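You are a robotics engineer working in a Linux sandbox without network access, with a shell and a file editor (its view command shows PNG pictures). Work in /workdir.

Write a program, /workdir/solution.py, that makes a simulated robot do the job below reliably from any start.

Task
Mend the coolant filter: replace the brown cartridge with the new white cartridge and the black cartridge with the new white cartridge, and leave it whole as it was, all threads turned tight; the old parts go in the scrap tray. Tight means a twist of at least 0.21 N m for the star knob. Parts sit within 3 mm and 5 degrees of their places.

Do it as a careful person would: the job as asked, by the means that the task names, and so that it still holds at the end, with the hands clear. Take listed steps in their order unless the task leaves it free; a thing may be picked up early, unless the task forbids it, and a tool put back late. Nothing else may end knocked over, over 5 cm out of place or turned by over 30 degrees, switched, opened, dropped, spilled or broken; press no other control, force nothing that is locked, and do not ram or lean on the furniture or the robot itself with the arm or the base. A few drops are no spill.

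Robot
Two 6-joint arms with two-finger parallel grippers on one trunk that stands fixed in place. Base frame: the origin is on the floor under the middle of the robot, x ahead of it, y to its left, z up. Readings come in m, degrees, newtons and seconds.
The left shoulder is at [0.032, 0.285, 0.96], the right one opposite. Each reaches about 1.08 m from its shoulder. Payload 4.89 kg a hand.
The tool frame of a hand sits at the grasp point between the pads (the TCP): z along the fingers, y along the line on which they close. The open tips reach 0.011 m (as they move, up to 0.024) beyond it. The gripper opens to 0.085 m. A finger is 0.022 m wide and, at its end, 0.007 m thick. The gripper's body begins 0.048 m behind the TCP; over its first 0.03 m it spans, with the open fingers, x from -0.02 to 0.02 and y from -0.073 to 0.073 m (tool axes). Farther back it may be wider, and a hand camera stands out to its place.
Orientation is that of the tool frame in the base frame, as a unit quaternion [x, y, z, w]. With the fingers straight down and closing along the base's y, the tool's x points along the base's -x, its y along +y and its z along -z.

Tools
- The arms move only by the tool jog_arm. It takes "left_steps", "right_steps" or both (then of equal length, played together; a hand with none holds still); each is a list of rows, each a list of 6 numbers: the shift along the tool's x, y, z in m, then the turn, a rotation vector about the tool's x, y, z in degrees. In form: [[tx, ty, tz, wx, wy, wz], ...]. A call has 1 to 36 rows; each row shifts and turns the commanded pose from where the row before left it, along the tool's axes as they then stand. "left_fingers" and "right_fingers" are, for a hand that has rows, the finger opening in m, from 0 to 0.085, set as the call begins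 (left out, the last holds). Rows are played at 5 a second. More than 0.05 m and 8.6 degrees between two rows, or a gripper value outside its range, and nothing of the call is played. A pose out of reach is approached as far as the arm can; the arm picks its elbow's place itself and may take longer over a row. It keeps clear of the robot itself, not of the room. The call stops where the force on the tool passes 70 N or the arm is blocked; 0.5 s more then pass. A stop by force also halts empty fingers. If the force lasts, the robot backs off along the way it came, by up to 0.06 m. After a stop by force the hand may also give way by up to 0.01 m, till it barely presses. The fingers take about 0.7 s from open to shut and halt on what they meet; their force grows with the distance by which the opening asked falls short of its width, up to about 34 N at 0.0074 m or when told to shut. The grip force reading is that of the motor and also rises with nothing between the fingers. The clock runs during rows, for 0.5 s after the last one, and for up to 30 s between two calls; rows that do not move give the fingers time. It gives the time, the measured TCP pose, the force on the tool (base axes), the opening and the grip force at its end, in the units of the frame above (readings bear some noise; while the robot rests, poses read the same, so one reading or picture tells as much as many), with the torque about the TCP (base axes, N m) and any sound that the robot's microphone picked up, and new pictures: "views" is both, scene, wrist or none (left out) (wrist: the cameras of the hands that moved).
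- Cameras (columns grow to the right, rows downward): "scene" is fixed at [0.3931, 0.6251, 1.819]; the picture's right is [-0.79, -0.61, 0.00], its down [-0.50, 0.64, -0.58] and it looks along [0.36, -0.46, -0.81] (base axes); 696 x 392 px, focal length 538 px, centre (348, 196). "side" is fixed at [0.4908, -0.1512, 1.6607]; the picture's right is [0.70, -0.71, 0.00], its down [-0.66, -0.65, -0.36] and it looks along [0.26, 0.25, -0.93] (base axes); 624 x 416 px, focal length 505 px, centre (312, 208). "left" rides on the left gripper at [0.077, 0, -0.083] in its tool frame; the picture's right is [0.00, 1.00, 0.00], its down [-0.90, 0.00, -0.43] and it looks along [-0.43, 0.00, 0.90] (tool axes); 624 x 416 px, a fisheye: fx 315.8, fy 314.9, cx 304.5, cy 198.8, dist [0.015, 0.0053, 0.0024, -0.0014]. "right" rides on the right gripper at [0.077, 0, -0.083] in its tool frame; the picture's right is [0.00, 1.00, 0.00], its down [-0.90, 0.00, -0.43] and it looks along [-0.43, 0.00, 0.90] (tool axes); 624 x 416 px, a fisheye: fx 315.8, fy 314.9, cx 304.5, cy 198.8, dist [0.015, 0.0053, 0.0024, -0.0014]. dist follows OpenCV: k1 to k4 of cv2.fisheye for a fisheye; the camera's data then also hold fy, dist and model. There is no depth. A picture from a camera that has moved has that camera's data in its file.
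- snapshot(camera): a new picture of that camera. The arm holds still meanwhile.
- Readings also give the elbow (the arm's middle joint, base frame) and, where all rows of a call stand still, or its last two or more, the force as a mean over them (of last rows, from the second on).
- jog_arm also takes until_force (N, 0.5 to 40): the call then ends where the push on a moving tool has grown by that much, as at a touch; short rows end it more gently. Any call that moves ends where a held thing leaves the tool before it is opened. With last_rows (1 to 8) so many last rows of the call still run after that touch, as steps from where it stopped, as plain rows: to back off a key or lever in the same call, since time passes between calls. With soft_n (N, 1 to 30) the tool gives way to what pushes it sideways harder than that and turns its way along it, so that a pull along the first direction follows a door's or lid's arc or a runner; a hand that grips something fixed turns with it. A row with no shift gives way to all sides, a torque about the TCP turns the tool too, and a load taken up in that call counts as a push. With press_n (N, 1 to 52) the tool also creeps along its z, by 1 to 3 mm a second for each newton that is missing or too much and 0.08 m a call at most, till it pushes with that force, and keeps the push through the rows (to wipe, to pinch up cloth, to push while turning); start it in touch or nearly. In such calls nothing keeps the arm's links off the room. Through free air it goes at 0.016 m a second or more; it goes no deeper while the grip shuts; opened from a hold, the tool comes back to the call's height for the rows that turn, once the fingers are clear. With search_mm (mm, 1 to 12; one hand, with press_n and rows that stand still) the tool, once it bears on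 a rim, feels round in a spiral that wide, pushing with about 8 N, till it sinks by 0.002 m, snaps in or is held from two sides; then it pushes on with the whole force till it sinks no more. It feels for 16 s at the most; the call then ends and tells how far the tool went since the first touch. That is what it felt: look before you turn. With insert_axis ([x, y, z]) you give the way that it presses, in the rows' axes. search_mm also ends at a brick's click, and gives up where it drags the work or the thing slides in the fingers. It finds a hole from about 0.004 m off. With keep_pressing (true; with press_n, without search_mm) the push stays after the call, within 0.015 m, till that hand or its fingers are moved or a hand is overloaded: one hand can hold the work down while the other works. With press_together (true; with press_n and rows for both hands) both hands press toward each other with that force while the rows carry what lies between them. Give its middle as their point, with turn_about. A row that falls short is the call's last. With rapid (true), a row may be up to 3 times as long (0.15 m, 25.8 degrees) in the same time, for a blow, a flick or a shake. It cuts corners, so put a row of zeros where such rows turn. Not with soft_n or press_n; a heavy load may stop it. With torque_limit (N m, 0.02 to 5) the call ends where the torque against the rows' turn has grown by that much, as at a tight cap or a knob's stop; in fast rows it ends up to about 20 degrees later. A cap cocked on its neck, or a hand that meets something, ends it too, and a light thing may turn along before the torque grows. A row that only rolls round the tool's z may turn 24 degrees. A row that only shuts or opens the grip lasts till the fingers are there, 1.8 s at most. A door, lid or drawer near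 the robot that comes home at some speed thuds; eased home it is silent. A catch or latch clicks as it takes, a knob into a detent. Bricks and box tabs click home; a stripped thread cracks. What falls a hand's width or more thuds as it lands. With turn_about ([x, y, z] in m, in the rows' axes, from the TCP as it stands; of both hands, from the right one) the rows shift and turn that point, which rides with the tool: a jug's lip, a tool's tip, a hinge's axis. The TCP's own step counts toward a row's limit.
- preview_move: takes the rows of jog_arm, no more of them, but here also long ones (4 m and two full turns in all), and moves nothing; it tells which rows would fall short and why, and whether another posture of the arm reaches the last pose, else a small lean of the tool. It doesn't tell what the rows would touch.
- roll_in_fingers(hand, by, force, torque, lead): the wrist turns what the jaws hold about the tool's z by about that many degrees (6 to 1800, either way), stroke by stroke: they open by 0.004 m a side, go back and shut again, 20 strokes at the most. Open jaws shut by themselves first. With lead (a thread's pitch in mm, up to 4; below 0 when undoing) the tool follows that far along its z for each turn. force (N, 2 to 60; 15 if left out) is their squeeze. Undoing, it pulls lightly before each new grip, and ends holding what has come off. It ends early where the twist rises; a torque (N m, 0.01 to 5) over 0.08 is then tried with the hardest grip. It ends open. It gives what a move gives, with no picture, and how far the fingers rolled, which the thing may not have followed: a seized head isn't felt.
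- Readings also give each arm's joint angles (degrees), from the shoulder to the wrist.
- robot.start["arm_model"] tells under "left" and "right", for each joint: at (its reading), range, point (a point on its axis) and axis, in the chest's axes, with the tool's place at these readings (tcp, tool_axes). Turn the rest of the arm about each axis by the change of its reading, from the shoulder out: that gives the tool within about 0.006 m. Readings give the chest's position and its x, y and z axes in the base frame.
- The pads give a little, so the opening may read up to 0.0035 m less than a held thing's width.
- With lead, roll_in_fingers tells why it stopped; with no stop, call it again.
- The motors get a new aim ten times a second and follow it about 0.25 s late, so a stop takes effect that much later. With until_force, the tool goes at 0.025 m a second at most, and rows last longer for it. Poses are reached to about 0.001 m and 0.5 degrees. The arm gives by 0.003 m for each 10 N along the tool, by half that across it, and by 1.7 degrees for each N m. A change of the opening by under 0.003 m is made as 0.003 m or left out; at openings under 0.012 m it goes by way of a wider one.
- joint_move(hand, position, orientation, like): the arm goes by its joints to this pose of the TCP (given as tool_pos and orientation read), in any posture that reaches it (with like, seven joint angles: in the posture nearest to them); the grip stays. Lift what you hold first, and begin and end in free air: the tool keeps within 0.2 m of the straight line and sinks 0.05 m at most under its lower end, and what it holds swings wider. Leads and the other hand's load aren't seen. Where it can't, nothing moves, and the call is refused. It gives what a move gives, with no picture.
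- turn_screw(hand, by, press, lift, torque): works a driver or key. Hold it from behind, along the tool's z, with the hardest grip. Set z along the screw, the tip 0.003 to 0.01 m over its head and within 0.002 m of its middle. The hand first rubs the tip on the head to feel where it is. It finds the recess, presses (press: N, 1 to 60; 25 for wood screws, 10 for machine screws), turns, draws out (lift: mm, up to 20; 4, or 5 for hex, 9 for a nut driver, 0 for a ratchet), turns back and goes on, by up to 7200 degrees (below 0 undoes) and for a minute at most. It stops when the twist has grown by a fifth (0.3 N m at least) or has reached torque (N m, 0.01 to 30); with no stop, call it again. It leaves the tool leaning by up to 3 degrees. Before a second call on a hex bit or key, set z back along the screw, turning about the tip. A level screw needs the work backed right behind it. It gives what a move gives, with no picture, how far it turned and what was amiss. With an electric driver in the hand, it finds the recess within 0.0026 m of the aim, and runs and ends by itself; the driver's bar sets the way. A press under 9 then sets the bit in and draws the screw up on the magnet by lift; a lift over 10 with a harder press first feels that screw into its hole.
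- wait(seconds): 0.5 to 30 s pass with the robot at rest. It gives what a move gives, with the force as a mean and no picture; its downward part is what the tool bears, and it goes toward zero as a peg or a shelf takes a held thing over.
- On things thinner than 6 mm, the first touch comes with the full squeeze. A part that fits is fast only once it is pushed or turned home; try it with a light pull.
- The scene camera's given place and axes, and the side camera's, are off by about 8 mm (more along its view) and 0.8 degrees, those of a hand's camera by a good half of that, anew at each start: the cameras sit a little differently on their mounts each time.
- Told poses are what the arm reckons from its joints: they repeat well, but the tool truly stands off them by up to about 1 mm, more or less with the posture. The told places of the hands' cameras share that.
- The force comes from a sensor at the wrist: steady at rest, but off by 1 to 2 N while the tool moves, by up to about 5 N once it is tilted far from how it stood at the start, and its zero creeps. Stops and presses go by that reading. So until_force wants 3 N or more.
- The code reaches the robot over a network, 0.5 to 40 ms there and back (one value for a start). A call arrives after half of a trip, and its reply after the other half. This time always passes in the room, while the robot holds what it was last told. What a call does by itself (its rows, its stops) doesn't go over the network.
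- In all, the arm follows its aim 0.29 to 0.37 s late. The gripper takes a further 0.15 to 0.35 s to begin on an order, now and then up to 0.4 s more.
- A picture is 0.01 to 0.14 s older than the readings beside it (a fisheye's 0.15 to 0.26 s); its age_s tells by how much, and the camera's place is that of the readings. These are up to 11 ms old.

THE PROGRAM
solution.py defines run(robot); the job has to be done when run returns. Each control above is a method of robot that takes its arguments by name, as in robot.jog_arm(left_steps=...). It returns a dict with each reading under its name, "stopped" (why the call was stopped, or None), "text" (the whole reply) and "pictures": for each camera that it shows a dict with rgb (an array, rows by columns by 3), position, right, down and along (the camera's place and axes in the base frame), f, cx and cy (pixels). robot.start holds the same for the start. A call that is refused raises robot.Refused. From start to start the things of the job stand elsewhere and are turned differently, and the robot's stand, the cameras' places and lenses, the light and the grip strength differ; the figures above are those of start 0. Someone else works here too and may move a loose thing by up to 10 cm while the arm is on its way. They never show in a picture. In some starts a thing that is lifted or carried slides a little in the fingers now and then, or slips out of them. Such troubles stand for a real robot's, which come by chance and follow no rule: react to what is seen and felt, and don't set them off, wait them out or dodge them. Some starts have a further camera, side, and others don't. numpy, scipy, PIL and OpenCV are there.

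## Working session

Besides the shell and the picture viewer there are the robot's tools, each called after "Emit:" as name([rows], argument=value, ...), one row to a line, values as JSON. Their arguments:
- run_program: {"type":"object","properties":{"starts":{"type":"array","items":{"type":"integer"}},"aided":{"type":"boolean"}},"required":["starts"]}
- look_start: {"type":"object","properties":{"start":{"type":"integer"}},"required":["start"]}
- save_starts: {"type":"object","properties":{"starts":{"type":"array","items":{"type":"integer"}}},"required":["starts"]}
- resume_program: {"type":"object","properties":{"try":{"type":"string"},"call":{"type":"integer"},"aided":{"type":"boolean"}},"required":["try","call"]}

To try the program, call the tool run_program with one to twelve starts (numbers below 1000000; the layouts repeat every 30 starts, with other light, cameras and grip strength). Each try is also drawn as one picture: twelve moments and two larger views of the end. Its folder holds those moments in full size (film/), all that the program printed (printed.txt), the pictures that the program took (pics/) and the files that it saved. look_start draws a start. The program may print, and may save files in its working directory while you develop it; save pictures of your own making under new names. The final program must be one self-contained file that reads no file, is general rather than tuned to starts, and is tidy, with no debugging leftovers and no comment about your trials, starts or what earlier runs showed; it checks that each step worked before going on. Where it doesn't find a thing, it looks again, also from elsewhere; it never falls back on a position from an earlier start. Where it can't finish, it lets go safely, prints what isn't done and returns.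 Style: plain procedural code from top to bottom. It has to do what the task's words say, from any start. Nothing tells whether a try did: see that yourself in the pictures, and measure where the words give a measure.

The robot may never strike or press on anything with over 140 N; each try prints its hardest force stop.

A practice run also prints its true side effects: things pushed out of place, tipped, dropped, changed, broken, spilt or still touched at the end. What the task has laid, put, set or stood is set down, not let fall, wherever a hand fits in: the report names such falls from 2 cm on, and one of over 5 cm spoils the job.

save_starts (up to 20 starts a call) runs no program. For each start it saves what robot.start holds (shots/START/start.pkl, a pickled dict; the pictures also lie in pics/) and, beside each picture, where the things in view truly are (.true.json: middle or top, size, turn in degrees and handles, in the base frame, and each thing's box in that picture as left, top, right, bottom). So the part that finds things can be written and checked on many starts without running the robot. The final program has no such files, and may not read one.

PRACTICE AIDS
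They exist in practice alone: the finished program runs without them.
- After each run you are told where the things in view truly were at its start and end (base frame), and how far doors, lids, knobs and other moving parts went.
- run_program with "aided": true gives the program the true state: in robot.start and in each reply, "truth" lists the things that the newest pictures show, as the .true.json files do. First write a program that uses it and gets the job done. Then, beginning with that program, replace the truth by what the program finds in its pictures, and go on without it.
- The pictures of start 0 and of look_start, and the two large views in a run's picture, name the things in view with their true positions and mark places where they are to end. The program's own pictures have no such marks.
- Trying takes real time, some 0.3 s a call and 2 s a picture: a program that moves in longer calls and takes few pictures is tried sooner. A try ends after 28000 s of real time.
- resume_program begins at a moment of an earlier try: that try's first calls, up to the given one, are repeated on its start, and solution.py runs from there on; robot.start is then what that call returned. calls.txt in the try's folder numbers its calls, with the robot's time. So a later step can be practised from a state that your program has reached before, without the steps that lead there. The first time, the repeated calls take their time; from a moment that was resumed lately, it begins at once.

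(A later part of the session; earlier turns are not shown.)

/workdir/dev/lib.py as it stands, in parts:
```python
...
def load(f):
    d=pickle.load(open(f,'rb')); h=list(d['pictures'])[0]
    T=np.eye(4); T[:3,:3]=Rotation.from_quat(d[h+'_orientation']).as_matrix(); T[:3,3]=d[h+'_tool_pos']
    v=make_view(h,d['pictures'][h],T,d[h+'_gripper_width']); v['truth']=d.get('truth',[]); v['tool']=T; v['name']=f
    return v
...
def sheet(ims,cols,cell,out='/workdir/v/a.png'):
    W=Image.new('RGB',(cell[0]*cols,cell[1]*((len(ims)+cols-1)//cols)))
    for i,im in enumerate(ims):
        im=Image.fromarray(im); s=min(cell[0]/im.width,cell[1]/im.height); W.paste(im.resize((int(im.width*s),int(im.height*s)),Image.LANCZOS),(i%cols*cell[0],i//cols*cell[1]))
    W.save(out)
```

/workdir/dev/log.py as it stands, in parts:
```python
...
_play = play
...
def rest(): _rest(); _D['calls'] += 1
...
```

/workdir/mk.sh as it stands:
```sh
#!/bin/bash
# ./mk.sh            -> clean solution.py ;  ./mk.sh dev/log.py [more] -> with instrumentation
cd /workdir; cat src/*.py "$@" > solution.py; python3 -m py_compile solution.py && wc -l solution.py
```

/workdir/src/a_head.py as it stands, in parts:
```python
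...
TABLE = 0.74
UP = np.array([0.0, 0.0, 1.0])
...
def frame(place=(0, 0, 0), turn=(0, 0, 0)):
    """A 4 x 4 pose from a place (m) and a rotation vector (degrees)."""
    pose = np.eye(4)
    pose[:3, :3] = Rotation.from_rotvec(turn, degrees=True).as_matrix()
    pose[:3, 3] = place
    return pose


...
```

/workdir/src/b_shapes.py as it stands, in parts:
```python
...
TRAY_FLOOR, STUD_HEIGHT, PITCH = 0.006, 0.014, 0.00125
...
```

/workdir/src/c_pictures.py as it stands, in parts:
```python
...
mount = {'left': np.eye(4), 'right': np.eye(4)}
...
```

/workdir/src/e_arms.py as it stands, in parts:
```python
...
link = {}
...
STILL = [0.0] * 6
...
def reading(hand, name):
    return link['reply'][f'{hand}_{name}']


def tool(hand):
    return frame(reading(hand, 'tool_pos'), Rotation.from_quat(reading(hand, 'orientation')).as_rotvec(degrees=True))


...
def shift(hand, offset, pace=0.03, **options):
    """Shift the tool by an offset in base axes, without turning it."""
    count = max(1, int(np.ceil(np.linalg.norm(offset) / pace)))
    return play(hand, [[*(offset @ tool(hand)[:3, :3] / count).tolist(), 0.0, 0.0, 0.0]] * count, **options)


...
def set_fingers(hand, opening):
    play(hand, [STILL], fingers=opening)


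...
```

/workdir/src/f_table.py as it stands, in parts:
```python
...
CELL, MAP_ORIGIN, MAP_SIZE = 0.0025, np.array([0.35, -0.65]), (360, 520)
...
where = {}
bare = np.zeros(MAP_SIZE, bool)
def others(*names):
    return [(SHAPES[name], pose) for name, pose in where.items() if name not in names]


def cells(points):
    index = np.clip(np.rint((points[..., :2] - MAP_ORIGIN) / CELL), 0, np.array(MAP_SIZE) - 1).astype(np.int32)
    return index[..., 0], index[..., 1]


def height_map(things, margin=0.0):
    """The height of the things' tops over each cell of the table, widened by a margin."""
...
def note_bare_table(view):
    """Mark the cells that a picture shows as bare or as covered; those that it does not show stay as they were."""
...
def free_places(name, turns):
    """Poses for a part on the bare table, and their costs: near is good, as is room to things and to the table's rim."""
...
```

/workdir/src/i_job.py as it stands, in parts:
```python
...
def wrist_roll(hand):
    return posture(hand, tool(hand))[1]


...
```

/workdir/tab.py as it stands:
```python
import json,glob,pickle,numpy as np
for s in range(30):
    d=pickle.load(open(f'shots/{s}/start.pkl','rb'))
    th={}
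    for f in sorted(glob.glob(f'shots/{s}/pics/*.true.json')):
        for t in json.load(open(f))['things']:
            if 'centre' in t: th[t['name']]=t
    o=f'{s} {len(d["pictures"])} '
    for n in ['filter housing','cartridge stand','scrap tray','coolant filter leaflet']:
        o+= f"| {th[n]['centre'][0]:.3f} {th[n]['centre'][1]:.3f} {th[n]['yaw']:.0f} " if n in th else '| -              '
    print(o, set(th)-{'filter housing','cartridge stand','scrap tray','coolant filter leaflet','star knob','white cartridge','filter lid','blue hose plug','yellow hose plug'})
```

View /workdir/runs/014_start0/film.png

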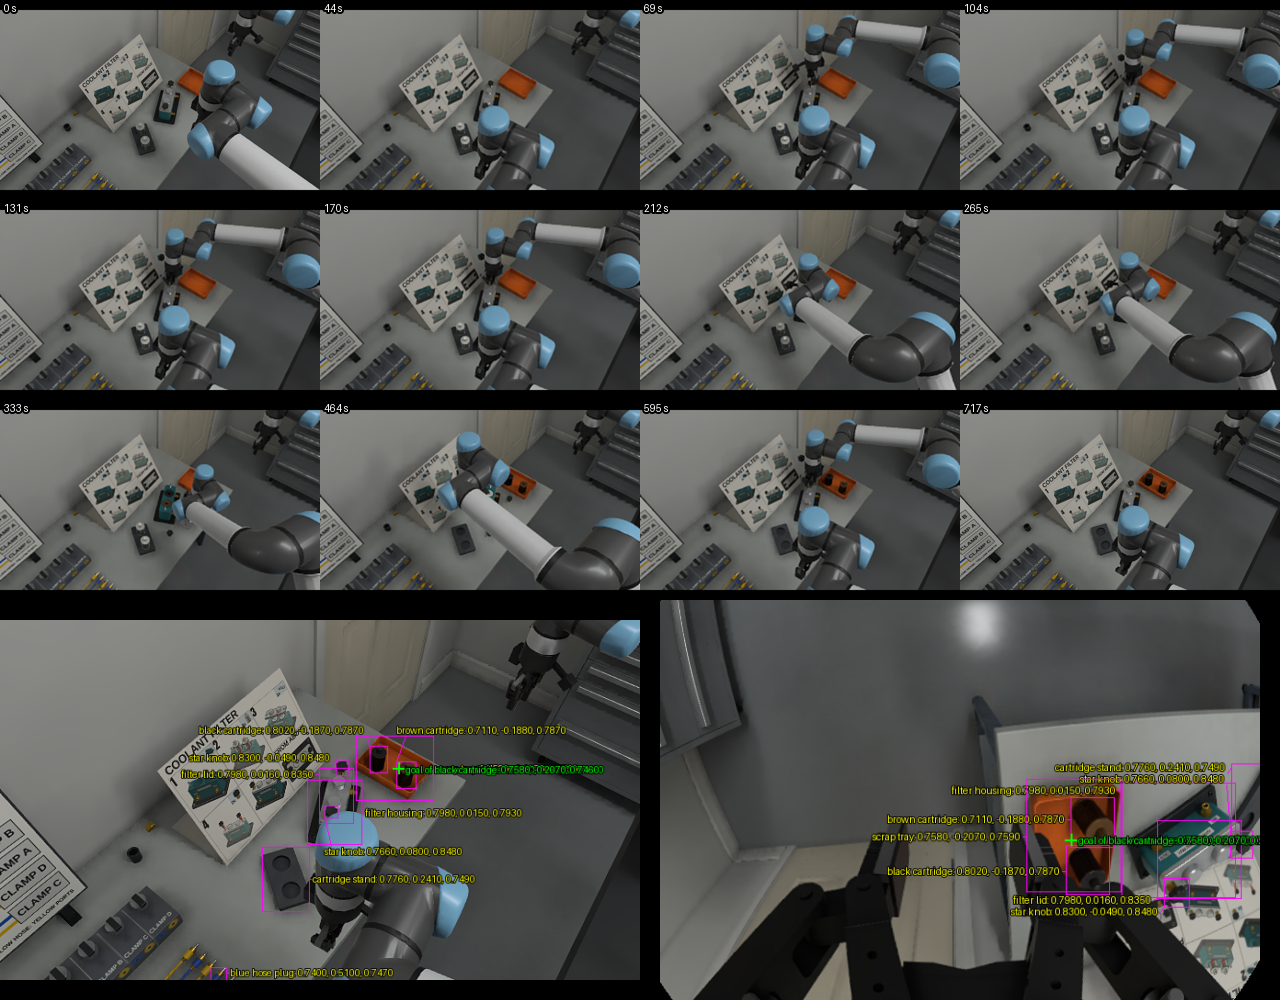

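```bash
cd /workdir && awk '$1>=335 && $1<=440' runs/014_start3/log.txt | grep -v 'plan ' | cut -c1-230 | head -52; tail -25 runs/014_start3/log.txt | cut -c1-170 | grep -v plan | tail -12
```

```text
 341.5 c162 ..  confirm housing (v15) = True [0.7108 0.0501 0.7400 y146.1 t0.0] ERR [-0.2  1.1 -0. ] Ty-34.0 Tt0 q 0.57 cpu0.2
 341.5 c162 ..  confirm brown cartridge (v15) = True [0.6840 0.0678 0.7574 y145.9 t0.0] ERR [-1.   0.8 -0.6] Ty-34.0 Tt0 q 0.56 cpu0.1
 347.8 c168 .. r 5 {'until_force': 6} [0.6843 0.0675 0.8474 y-153.9 t179.8] F [0.5, 0.5, 0.2] Tz 0.01 w 0.0404 
 349.2 c169 . < take = True [0.6840 0.0678 0.7574 y145.9 t0.0] ERR [-1.   0.8 -0.6] Ty-34.0 Tt0 q 0.56 cpu0.5
 349.2 c169 . > carry brown cartridge r:0.016:[0.0000 0.0000 0.0902 y60.0 t180.0] tray  35 0.0450
 354.1 c171 ..  grip_as_seen brown cartridge r:0.016:[0.0000 0.0000 0.0902 y60.0 t180.0] = r:0.016:[-0.0008 -0.0001 0.0899 y60.0 t179.7] [0.6685 -0.1354 0.7903 y125.4 t0.5] ERR [-0.6  1.  -1.7] Ty-55.0 Tt1 q 0.60 0.57 0.36 0.24 cp
 354.1 c171 ..  confirm tray (v16) = True [0.7146 -0.1494 0.7364 y5.6 t0.0] ERR [-0.4 -1.4 -3.6] Ty-84.0 Tt0 q 0.44 cpu0.0
 354.1 c171 . < carry = (r:0.016:[-0.0008 -0.0001 0.0899 y60.0 t179.7],[0.6678 -0.1340 0.7424 y125.6 t0.0]) [0.6685 -0.1354 0.7903 y125.4 t0.5] ERR [-0.6  1.  -1.7] Ty-55.0 Tt1 q 0.44 cpu0.4
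 354.1 c171 . > set_down brown cartridge r:0.016:[-0.0008 -0.0001 0.0899 y60.0 t179.7] [0.6678 -0.1340 0.7424 y125.6 t0.0]
 359.9 c177 .. r 9 {'until_force': 4} [0.6683 -0.1352 0.8353 y-174.6 t179.2] F [0.2, 0.2, 0.8] Tz 0.01 w 0.0156 stopped in row 4 (right hand): the force on the tool changed by as much as was asked; the commanded 
 359.9 c177 ..  lower right 0.0220 = 0.0128  q cpu0.0
 363.2 c180 .  confirm brown cartridge (v17) = True [0.6675 -0.1341 0.7433 y124.7 t0.0] ERR [-0.5  0.9 -2.7] Ty-55.0 Tt0 q 0.70 cpu0.1
 363.2 c180  > fit first white cartridge [0.0320 0.0000 0.0180 y0.0 t0.0] range(0, 360, 15) 0.0640 35
 363.2 c180 . > take first white cartridge l:0.016:[-0.0000 0.0000 0.0902 y165.0 t180.0]
 369.3 c183 ..  confirm first white cartridge (v18) = True [0.7978 0.2565 0.7470 y9.7 t0.0] ERR [-1.2  0.5 -0. ] Ty-81.0 Tt0 q 0.70 cpu0.0
 372.3 c185 .. l 6 {'until_force': 6} [0.7976 0.2563 0.8369 y174.8 t179.9] F [0.1, -0.2, 0.1] Tz 0.0 w 0.0404 
 373.7 c186 . < take = True [0.7978 0.2565 0.7470 y9.7 t0.0] ERR [-1.2  0.5 -0. ] Ty-81.0 Tt0 q 0.70 cpu0.3
 373.7 c186 . > carry first white cartridge l:0.016:[-0.0000 0.0000 0.0902 y165.0 t180.0] housing  35 0.0790
 378.0 c188 ..  grip_as_seen first white cartridge l:0.016:[-0.0000 0.0000 0.0902 y165.0 t180.0] = l:0.016:[0.0004 0.0009 0.0895 y165.0 t179.5] [0.6833 0.0681 0.8379 y-4.2 t0.2] ERR [-0.8  0.  -0.1] Ty-95.0 Tt0 q 0.44 0.39 0.26 0.
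 378.0 c188 ..  confirm housing (v19) = True [0.7113 0.0489 0.7398 y146.2 t0.0] ERR [ 0.3 -0.1 -0.2] Ty-34.0 Tt0 q 0.69 cpu0.1
 378.0 c188 . < carry = (l:0.016:[0.0004 0.0009 0.0895 y165.0 t179.5],[0.6847 0.0667 0.7578 y-3.8 t0.0]) [0.6833 0.0681 0.8379 y-4.2 t0.2] ERR [-0.8  0.  -0.1] Ty-95.0 Tt0 q 0.69 cpu0.5
 378.0 c188 . > insert first white cartridge l:0.016:[0.0004 0.0009 0.0895 y165.0 t179.5] [0.6847 0.0667 0.7578 y-3.8 t0.0] 0.0640
 383.7 c194 .. l 19 {'until_force': 4} [0.6854 0.0670 0.9096 y161.4 t179.7] F [0.2, 0.0, -0.7] Tz 0.01 w 0.0156 stopped in row 4 (left hand): the force on the tool changed by as much as was asked; the commanded p
 383.7 c194 ..  lower left 0.0739 = 0.0663  q cpu0.0
 405.9 c195 .. l 3 {'press_n': 6, 'search_mm': 3} [0.6837 0.0686 0.8478 y164.8 t179.5] F [2.3, -1.8, 5.9] Tz -0.05 w 0.0156  the left tool went since the first touch: [-0.0009, 0.001, 0.0]
 407.2 c196 .. l 7 {'until_force': 4} [0.6839 0.0685 0.8478 y164.9 t179.6] F [0.7, -0.4, 0.9] Tz -0.03 w 0.0156 stopped in row 4 (left hand): the force on the tool changed by as much as was asked; the commanded p
 407.2 c196 ..  lower left 0.0045 = 0.0045  q cpu0.0
 407.2 c196 . < insert = True [0.6833 0.0681 0.8379 y-4.2 t0.2] ERR [-0.8  0.  -0.1] Ty-95.0 Tt0 q cpu0.1
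 409.4 c198 . > is_seated first white cartridge [0.0320 0.0000 0.0180 y0.0 t0.0] left
 410.2 c199 ..  confirm housing (v20) = True [0.7112 0.0487 0.7398 y146.1 t0.0] ERR [ 0.2 -0.3 -0.2] Ty-34.0 Tt0 q 0.60 cpu0.1
 410.2 c199 . < is_seated = True [0.6847 0.0666 0.7564 y-3.9 t0.2] ERR [ 0.5 -0.4 -1.6] Ty-91.0 Tt0 q 0.60 0.68 cpu0.3
 410.2 c199  > scrap black cartridge
 410.2 c199 . > take black cartridge r:0.016:[0.0000 0.0000 0.0902 y60.0 t180.0]
 418.2 c202 ..  confirm housing (v21) = True [0.7111 0.0490 0.7397 y146.0 t0.0] ERR [ 0.1 -0.  -0.3] Ty-34.0 Tt0 q 0.56 cpu0.1
 418.2 c202 ..  confirm black cartridge (v21) = True [0.7370 0.0308 0.7579 y146.0 t0.0] ERR [-1.  -0.2 -0.1] Ty-34.0 Tt0 q 0.62 cpu0.0
 425.4 c208 .. r 6 {'until_force': 6} [0.7371 0.0311 0.8476 y-154.0 t179.9] F [0.6, -0.1, 0.5] Tz 0.0 w 0.0396 
 426.8 c209 . < take = True [0.7370 0.0308 0.7579 y146.0 t0.0] ERR [-1.  -0.2 -0.1] Ty-34.0 Tt0 q 0.62 cpu0.3
 426.8 c209 . > carry black cartridge r:0.016:[0.0000 0.0000 0.0902 y60.0 t180.0] tray  35 0.0450
 431.7 c211 ..  grip_as_seen black cartridge r:0.016:[0.0000 0.0000 0.0902 y60.0 t180.0] = r:0.016:[-0.0008 -0.0003 0.0901 y60.0 t179.3] [0.7580 -0.1250 0.7881 y140.5 t0.8] ERR [-0.5  0.  -0.9] Ty-39.0 Tt0 q 0.41 0.39 0.30 0.19 cp
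 431.7 c211 ..  confirm tray (v22) = True [0.7167 -0.1488 0.7364 y5.6 t0.0] ERR [ 1.7 -0.8 -3.6] Ty-84.0 Tt0 q 0.61 cpu0.0
 431.7 c211 . < carry = (r:0.016:[-0.0008 -0.0003 0.0901 y60.0 t179.3],[0.7595 -0.1245 0.7424 y140.6 t0.0]) [0.7580 -0.1250 0.7881 y140.5 t0.8] ERR [-0.5  0.  -0.9] Ty-39.0 Tt0 q 0.61 cpu0.4
 431.7 c211 . > set_down black cartridge r:0.016:[-0.0008 -0.0003 0.0901 y60.0 t179.3] [0.7595 -0.1245 0.7424 y140.6 t0.0]
 435.9 c215 .. r 9 {'until_force': 4} [0.7600 -0.1244 0.8356 y-159.5 t179.7] F [0.7, -0.2, 1.0] Tz 0.01 w 0.0156 stopped in row 4 (right hand): the force on the tool changed by as much as was asked; the commanded 
 435.9 c215 ..  lower right 0.0220 = 0.0134  q cpu0.0
 439.1 c218 .  confirm black cartridge (v23) = True [0.7596 -0.1245 0.7431 y141.3 t0.0] ERR [ 0.6  0.5 -2.9] Ty-39.0 Tt0 q 0.48 cpu0.1
 439.1 c218  > fit second white cartridge [-0.0320 0.0000 0.0180 y0.0 t0.0] range(0, 360, 15) 0.0640 35
 439.1 c218 . > take second white cartridge l:0.016:[-0.0000 0.0000 0.0902 y165.0 t180.0]
  File "solution.py", line 1286, in g
    try: r = f(*a, **k)
             ~^^^^^^^^^
  File "solution.py", line 983, in carry
    survey([base], name, hold.hand)
    ~~~~~~^^^^^^^^^^^^^^^^^^^^^^^^^
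  File "solution.py", line 1286, in g
    try: r = f(*a, **k)
             ~^^^^^^^^^
  File "solution.py", line 792, in survey
    raise Trouble(f'the {" and the ".join(missing)} cannot be found')
<run_path>.Trouble: the housing cannot be found
```

```bash
cd /workdir && python3 tab.py 2>/dev/null | head -34; ls shots/0 shots/0/pics; cat runs/014_start0/printed.txt | tail -30 | cut -c1-400
```

```text
0 4 | 0.799 0.016 -64 | 0.776 0.241 -122 | 0.758 -0.207 -89 | -               set()
1 4 | 0.868 0.011 -65 | 0.796 0.275 -121 | 0.855 -0.209 -84 | -               set()
2 4 | 0.855 0.031 -70 | 0.829 0.241 -103 | 0.796 -0.208 -99 | -               set()
3 4 | 0.712 0.049 -34 | 0.836 0.262 -81 | 0.715 -0.148 -84 | -               set()
4 4 | 0.823 0.066 -89 | 0.809 0.299 -107 | -              | -               set()
5 4 | 0.891 0.084 -100 | -              | -              | -               set()
6 4 | 0.700 0.036 -121 | 0.795 0.271 -99 | 0.737 -0.200 -96 | 0.970 -0.030 -92  set()
7 4 | 0.865 0.005 -69 | -              | 0.812 -0.196 -89 | -               set()
8 4 | 0.853 0.062 -106 | 0.780 0.272 -102 | 0.817 -0.170 -96 | -               set()
9 4 | 0.784 0.005 -77 | 0.749 0.211 -116 | 0.654 -0.213 -84 | -               set()
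10 4 | 0.692 0.096 -33 | 0.729 0.313 -64 | 0.664 -0.148 -104 | -               set()
11 4 | 0.830 0.078 -117 | -              | 0.703 -0.143 -97 | -               set()
12 4 | 0.733 -0.035 -53 | 0.777 0.148 -94 | 0.756 -0.251 -77 | -               set()
13 4 | 0.705 0.016 -95 | 0.789 0.289 -79 | -              | -               set()
14 4 | 0.746 -0.084 -49 | -              | 0.744 -0.304 -102 | -               set()
15 4 | 0.859 0.007 -66 | -              | 0.867 -0.207 -80 | -               set()
16 4 | 0.813 0.045 -83 | 0.908 0.248 -116 | 0.853 -0.162 -97 | -               set()
17 4 | 0.695 0.087 -93 | -              | 0.803 -0.122 -101 | -               set()
18 4 | 0.795 0.019 -110 | 0.836 0.246 -64 | 0.717 -0.214 -97 | -               set()
19 4 | 0.828 -0.015 -55 | 0.771 0.231 -71 | 0.786 -0.244 -83 | -               set()
20 4 | 0.761 -0.100 -59 | 0.789 0.176 -114 | 0.791 -0.306 -96 | -               set()
21 4 | 0.867 0.013 -104 | 0.827 0.216 -86 | 0.798 -0.183 -88 | -               set()
22 4 | 0.783 0.055 -55 | 0.809 0.332 -74 | 0.836 -0.148 -93 | -               set()
23 4 | 0.764 0.060 -78 | 0.753 0.264 -117 | 0.689 -0.147 -88 | -               set()
24 4 | 0.731 0.006 -53 | 0.725 0.210 -87 | 0.707 -0.219 -90 | 0.967 -0.052 -93  set()
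25 4 | 0.813 0.020 -37 | 0.825 0.217 -79 | 0.764 -0.226 -56 | -               set()
26 4 | 0.871 -0.077 -51 | -              | 0.807 -0.279 -96 | -               set()
27 4 | 0.797 0.005 -94 | 0.884 0.218 -86 | 0.840 -0.214 -92 | -               set()
28 4 | 0.797 0.011 -65 | -              | 0.851 -0.210 -79 | -               set()
29 4 | 0.842 0.034 -141 | 0.894 0.207 -92 | 0.875 -0.188 -93 | -               set()
shots/0:
pics
start.pkl

shots/0/pics:
000_left.json
000_left.png
000_left.true.json
000_right.json
000_right.png
000_right.true.json
000_scene.json
000_scene.png
000_scene.true.json
000_side.json
000_side.png
000_side.true.json
```

```bash
cd /workdir && sed -n '272,280p' runs/014_start3/calls.txt | cut -c1-150; cat > dev/x1.py <<'EOF'

def run(robot):
    link.update(robot=robot, reply=robot.start)
    hand = 'right'
    def st(tag):
        print(tag, f"z{tool(hand)[2,3]:.4f} roll{wrist_roll(hand):.0f}", 'w', reading(hand,'gripper_width'), 'F', reading(hand,'force'), 'Tz', reading(hand,'ft_torque')[2], (link['reply']['stopped'] or '')[:30])
    def tw(deg, rise=0.0, pause=0, pace=12, **o):
        n = max(1, int(np.ceil(abs(deg)/pace)))
        return _play(hand, [STILL]*pause + [[0,0,-rise/n,0,0,-float(deg)/n]]*n, **o)
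    st('start'); z0 = tool(hand)[2,3]; turned = 0
    for k in range(12):
        r0 = wrist_roll(hand); a = r0 + 150
        s = tw(-a, -PITCH*a/360, pause=4, fingers=0.0, torque_limit=0.15); st(f'fwd{k}')
        turned += r0 - wrist_roll(hand)
        if s: break
        if k == 0:
            shift(hand, 0.003*UP); rest(); print('pull', reading(hand,'mean force')); shift(hand, -0.003*UP)
        tw(300, z0 + 0.003 - PITCH*turned/360 - tool(hand)[2,3], pause=3, pace=23.5, fingers=0.046)
    print('turned', turned)
    out = []
    for k in range(10):
        tw(-3); out.append((round(wrist_roll(hand)), reading(hand,'ft_torque')[2]))
        if out[-1][1] > 0.36: break
    print(out)
    set_fingers(hand, 0.046); rest(); st('open'); set_fingers(hand, 0.0); st('shut'); out = []
    for k in range(14):
        tw(2); out.append((round(wrist_roll(hand)), reading(hand,'ft_torque')[2]))
    print(out)
    set_fingers(hand, 0.046); shift(hand, 0.05*UP)
EOF
./mk.sh dev/log.py dev/x1.py
```

```text
272 553.8 s jog_arm
273 554.6 s jog_arm
274 556.1 s wait
275 557.0 s jog_arm
276 558.9 s jog_arm
277 560.9 s jog_arm
278 564.5 s jog_arm
279 569.3 s jog_arm
280 573.8 s jog_arm
1351 solution.py
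```

Emit:
resume_program(try="014_start3", call=276, aided=true)

```text
start 3: the program ran to its end; ended at 669 s after 40 calls; force stops 0; side effects: none; picture: runs/015_start3/film.png
truly, at the start (base frame, m): filter housing middle [0.712, 0.049, 0.793], turned -34.0 degrees; white cartridge middle [0.799, 0.256, 0.788], turned -81.0 degrees; white cartridge middle [0.874, 0.268, 0.788], turned -81.0 degrees; filter lid middle [0.712, 0.049, 0.835], turned -34.0 degrees; star knob middle [0.652, 0.09, 0.848], turned -34.0 degrees; star knob middle [0.772, 0.009, 0.848], turned -34.0 degrees; scrap tray top [0.715, -0.148, 0.746], turned -84.0 degrees; scrap tray middle [0.715, -0.148, 0.759], turned -84.0 degrees; blue hose plug middle [0.628, 0.51, 0.747], turned 170.0 degrees; yellow hose plug middle [0.656, 0.51, 0.747], turned 170.0 degrees; blue hose plug middle [0.684, 0.51, 0.747], turned 170.0 degrees; yellow hose plug middle [0.712, 0.51, 0.747], turned 170.0 degrees; cartridge stand middle [0.836, 0.262, 0.749], turned -81.0 degrees; blue hose plug middle [0.74, 0.51, 0.747], turned 170.0 degrees; yellow hose plug middle [0.768, 0.51, 0.747], turned 170.0 degrees
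truly, at the end (base frame, m): filter housing middle [0.711, 0.048, 0.793], turned -34.0 degrees; white cartridge middle [0.684, 0.067, 0.799], turned -92.0 degrees; white cartridge middle [0.738, 0.03, 0.799], turned -94.0 degrees; filter lid middle [0.711, 0.048, 0.835], turned -35.0 degrees; star knob middle [0.652, 0.209, 0.755], turned 105.0 degrees; star knob middle [0.771, 0.008, 0.848], turned 94.0 degrees; brown cartridge middle [0.668, -0.135, 0.787], turned -55.0 degrees; black cartridge middle [0.759, -0.125, 0.787], turned -39.0 degrees; scrap tray top [0.715, -0.148, 0.746], turned -84.0 degrees; scrap tray middle [0.715, -0.148, 0.759], turned -84.0 degrees; cartridge stand middle [0.836, 0.262, 0.749], turned -81.0 degrees; coolant filter leaflet middle [1.073, 0.079, 0.873], turned -90.0 degrees; blue hose plug middle [0.628, 0.51, 0.747], turned 170.0 degrees; yellow hose plug middle [0.656, 0.51, 0.747], turned 170.0 degrees; blue hose plug middle [0.684, 0.51, 0.747], turned 170.0 degrees; yellow hose plug middle [0.712, 0.51, 0.747], turned 170.0 degrees
start z0.8787 roll4 w 0.0276 F [1.1, -1.0, -0.7] Tz 0.0 stopped in row 7 (right hand):
fwd0 z0.8784 roll-150 w 0.0276 F [4.6, 0.8, -3.4] Tz 0.04 
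pull [4.75, 1.42, -8.84]
fwd1 z0.8807 roll-150 w 0.0276 F [1.8, -1.8, -0.2] Tz 0.04 
fwd2 z0.8809 roll-150 w 0.0276 F [0.6, -0.3, -0.4] Tz -0.03 
fwd3 z0.8801 roll-150 w 0.0276 F [1.3, -3.0, 0.8] Tz 0.03 
fwd4 z0.8773 roll-150 w 0.0276 F [1.2, -2.9, -0.1] Tz 0.04 
fwd5 z0.8771 roll-151 w 0.0276 F [1.5, -2.6, -0.4] Tz 0.03 
fwd6 z0.8759 roll-150 w 0.0276 F [-0.1, 0.2, -0.3] Tz -0.02 
fwd7 z0.8743 roll-67 w 0.0276 F [1.1, 0.3, 0.0] Tz -0.19 stopped in row 24 (right hand)
turned 2173.747120837669
[(-69, 0.23), (-72, 0.22), (-75, 0.39)]
open z0.8744 roll-76 w 0.0464 F [0.7, -0.3, 0.1] Tz 0.0 
shut z0.8744 roll-76 w 0.0276 F [1.8, 0.5, 0.0] Tz 0.01 
[(-74, -0.24), (-72, -0.25), (-70, -0.18), (-68, -0.18), (-66, -0.15), (-64, -0.09), (-62, -0.09), (-60, -0.05), (-58, -0.05), (-56, -0.03), (-54, -0.04), (-52, -0.02), (-50, -0.02), (-48, -0.01)]
```

```bash
cd /workdir && cat > dev/bare.py <<'EOF'
exec(open('/workdir/dev/lib.py').read())
ims=[]
for run in sys.argv[2:]:
    bare[:]=False
    for f in sorted(glob.glob(f'runs/{run}/v*.pkl'))[:int(sys.argv[1])]:
        d=pickle.load(open(f,'rb')); where.clear(); where.update(d['where']); mount.update(d['mount']); note_bare_table(load(f))
    im=np.zeros((*MAP_SIZE,3),np.uint8); im[bare]=(160,160,160); im[height_map(others())>TABLE+.001]=(200,60,60)
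    P,c=free_places('lid',np.array([frame(turn=a*UP) for a in range(0,360,15)]))
    for p in P: im[cells(p[:3,3])]=(0,255,0)
    print(run,len(P)); ims.append(cv2.resize(im[::-1,::-1].copy(),None,fx=1.2,fy=1.2,interpolation=0))
sheet(ims,2,(624,432))
EOF
python3 dev/bare.py 12 014_start0 014_start3
```

```text
014_start0 10
014_start3 262
```

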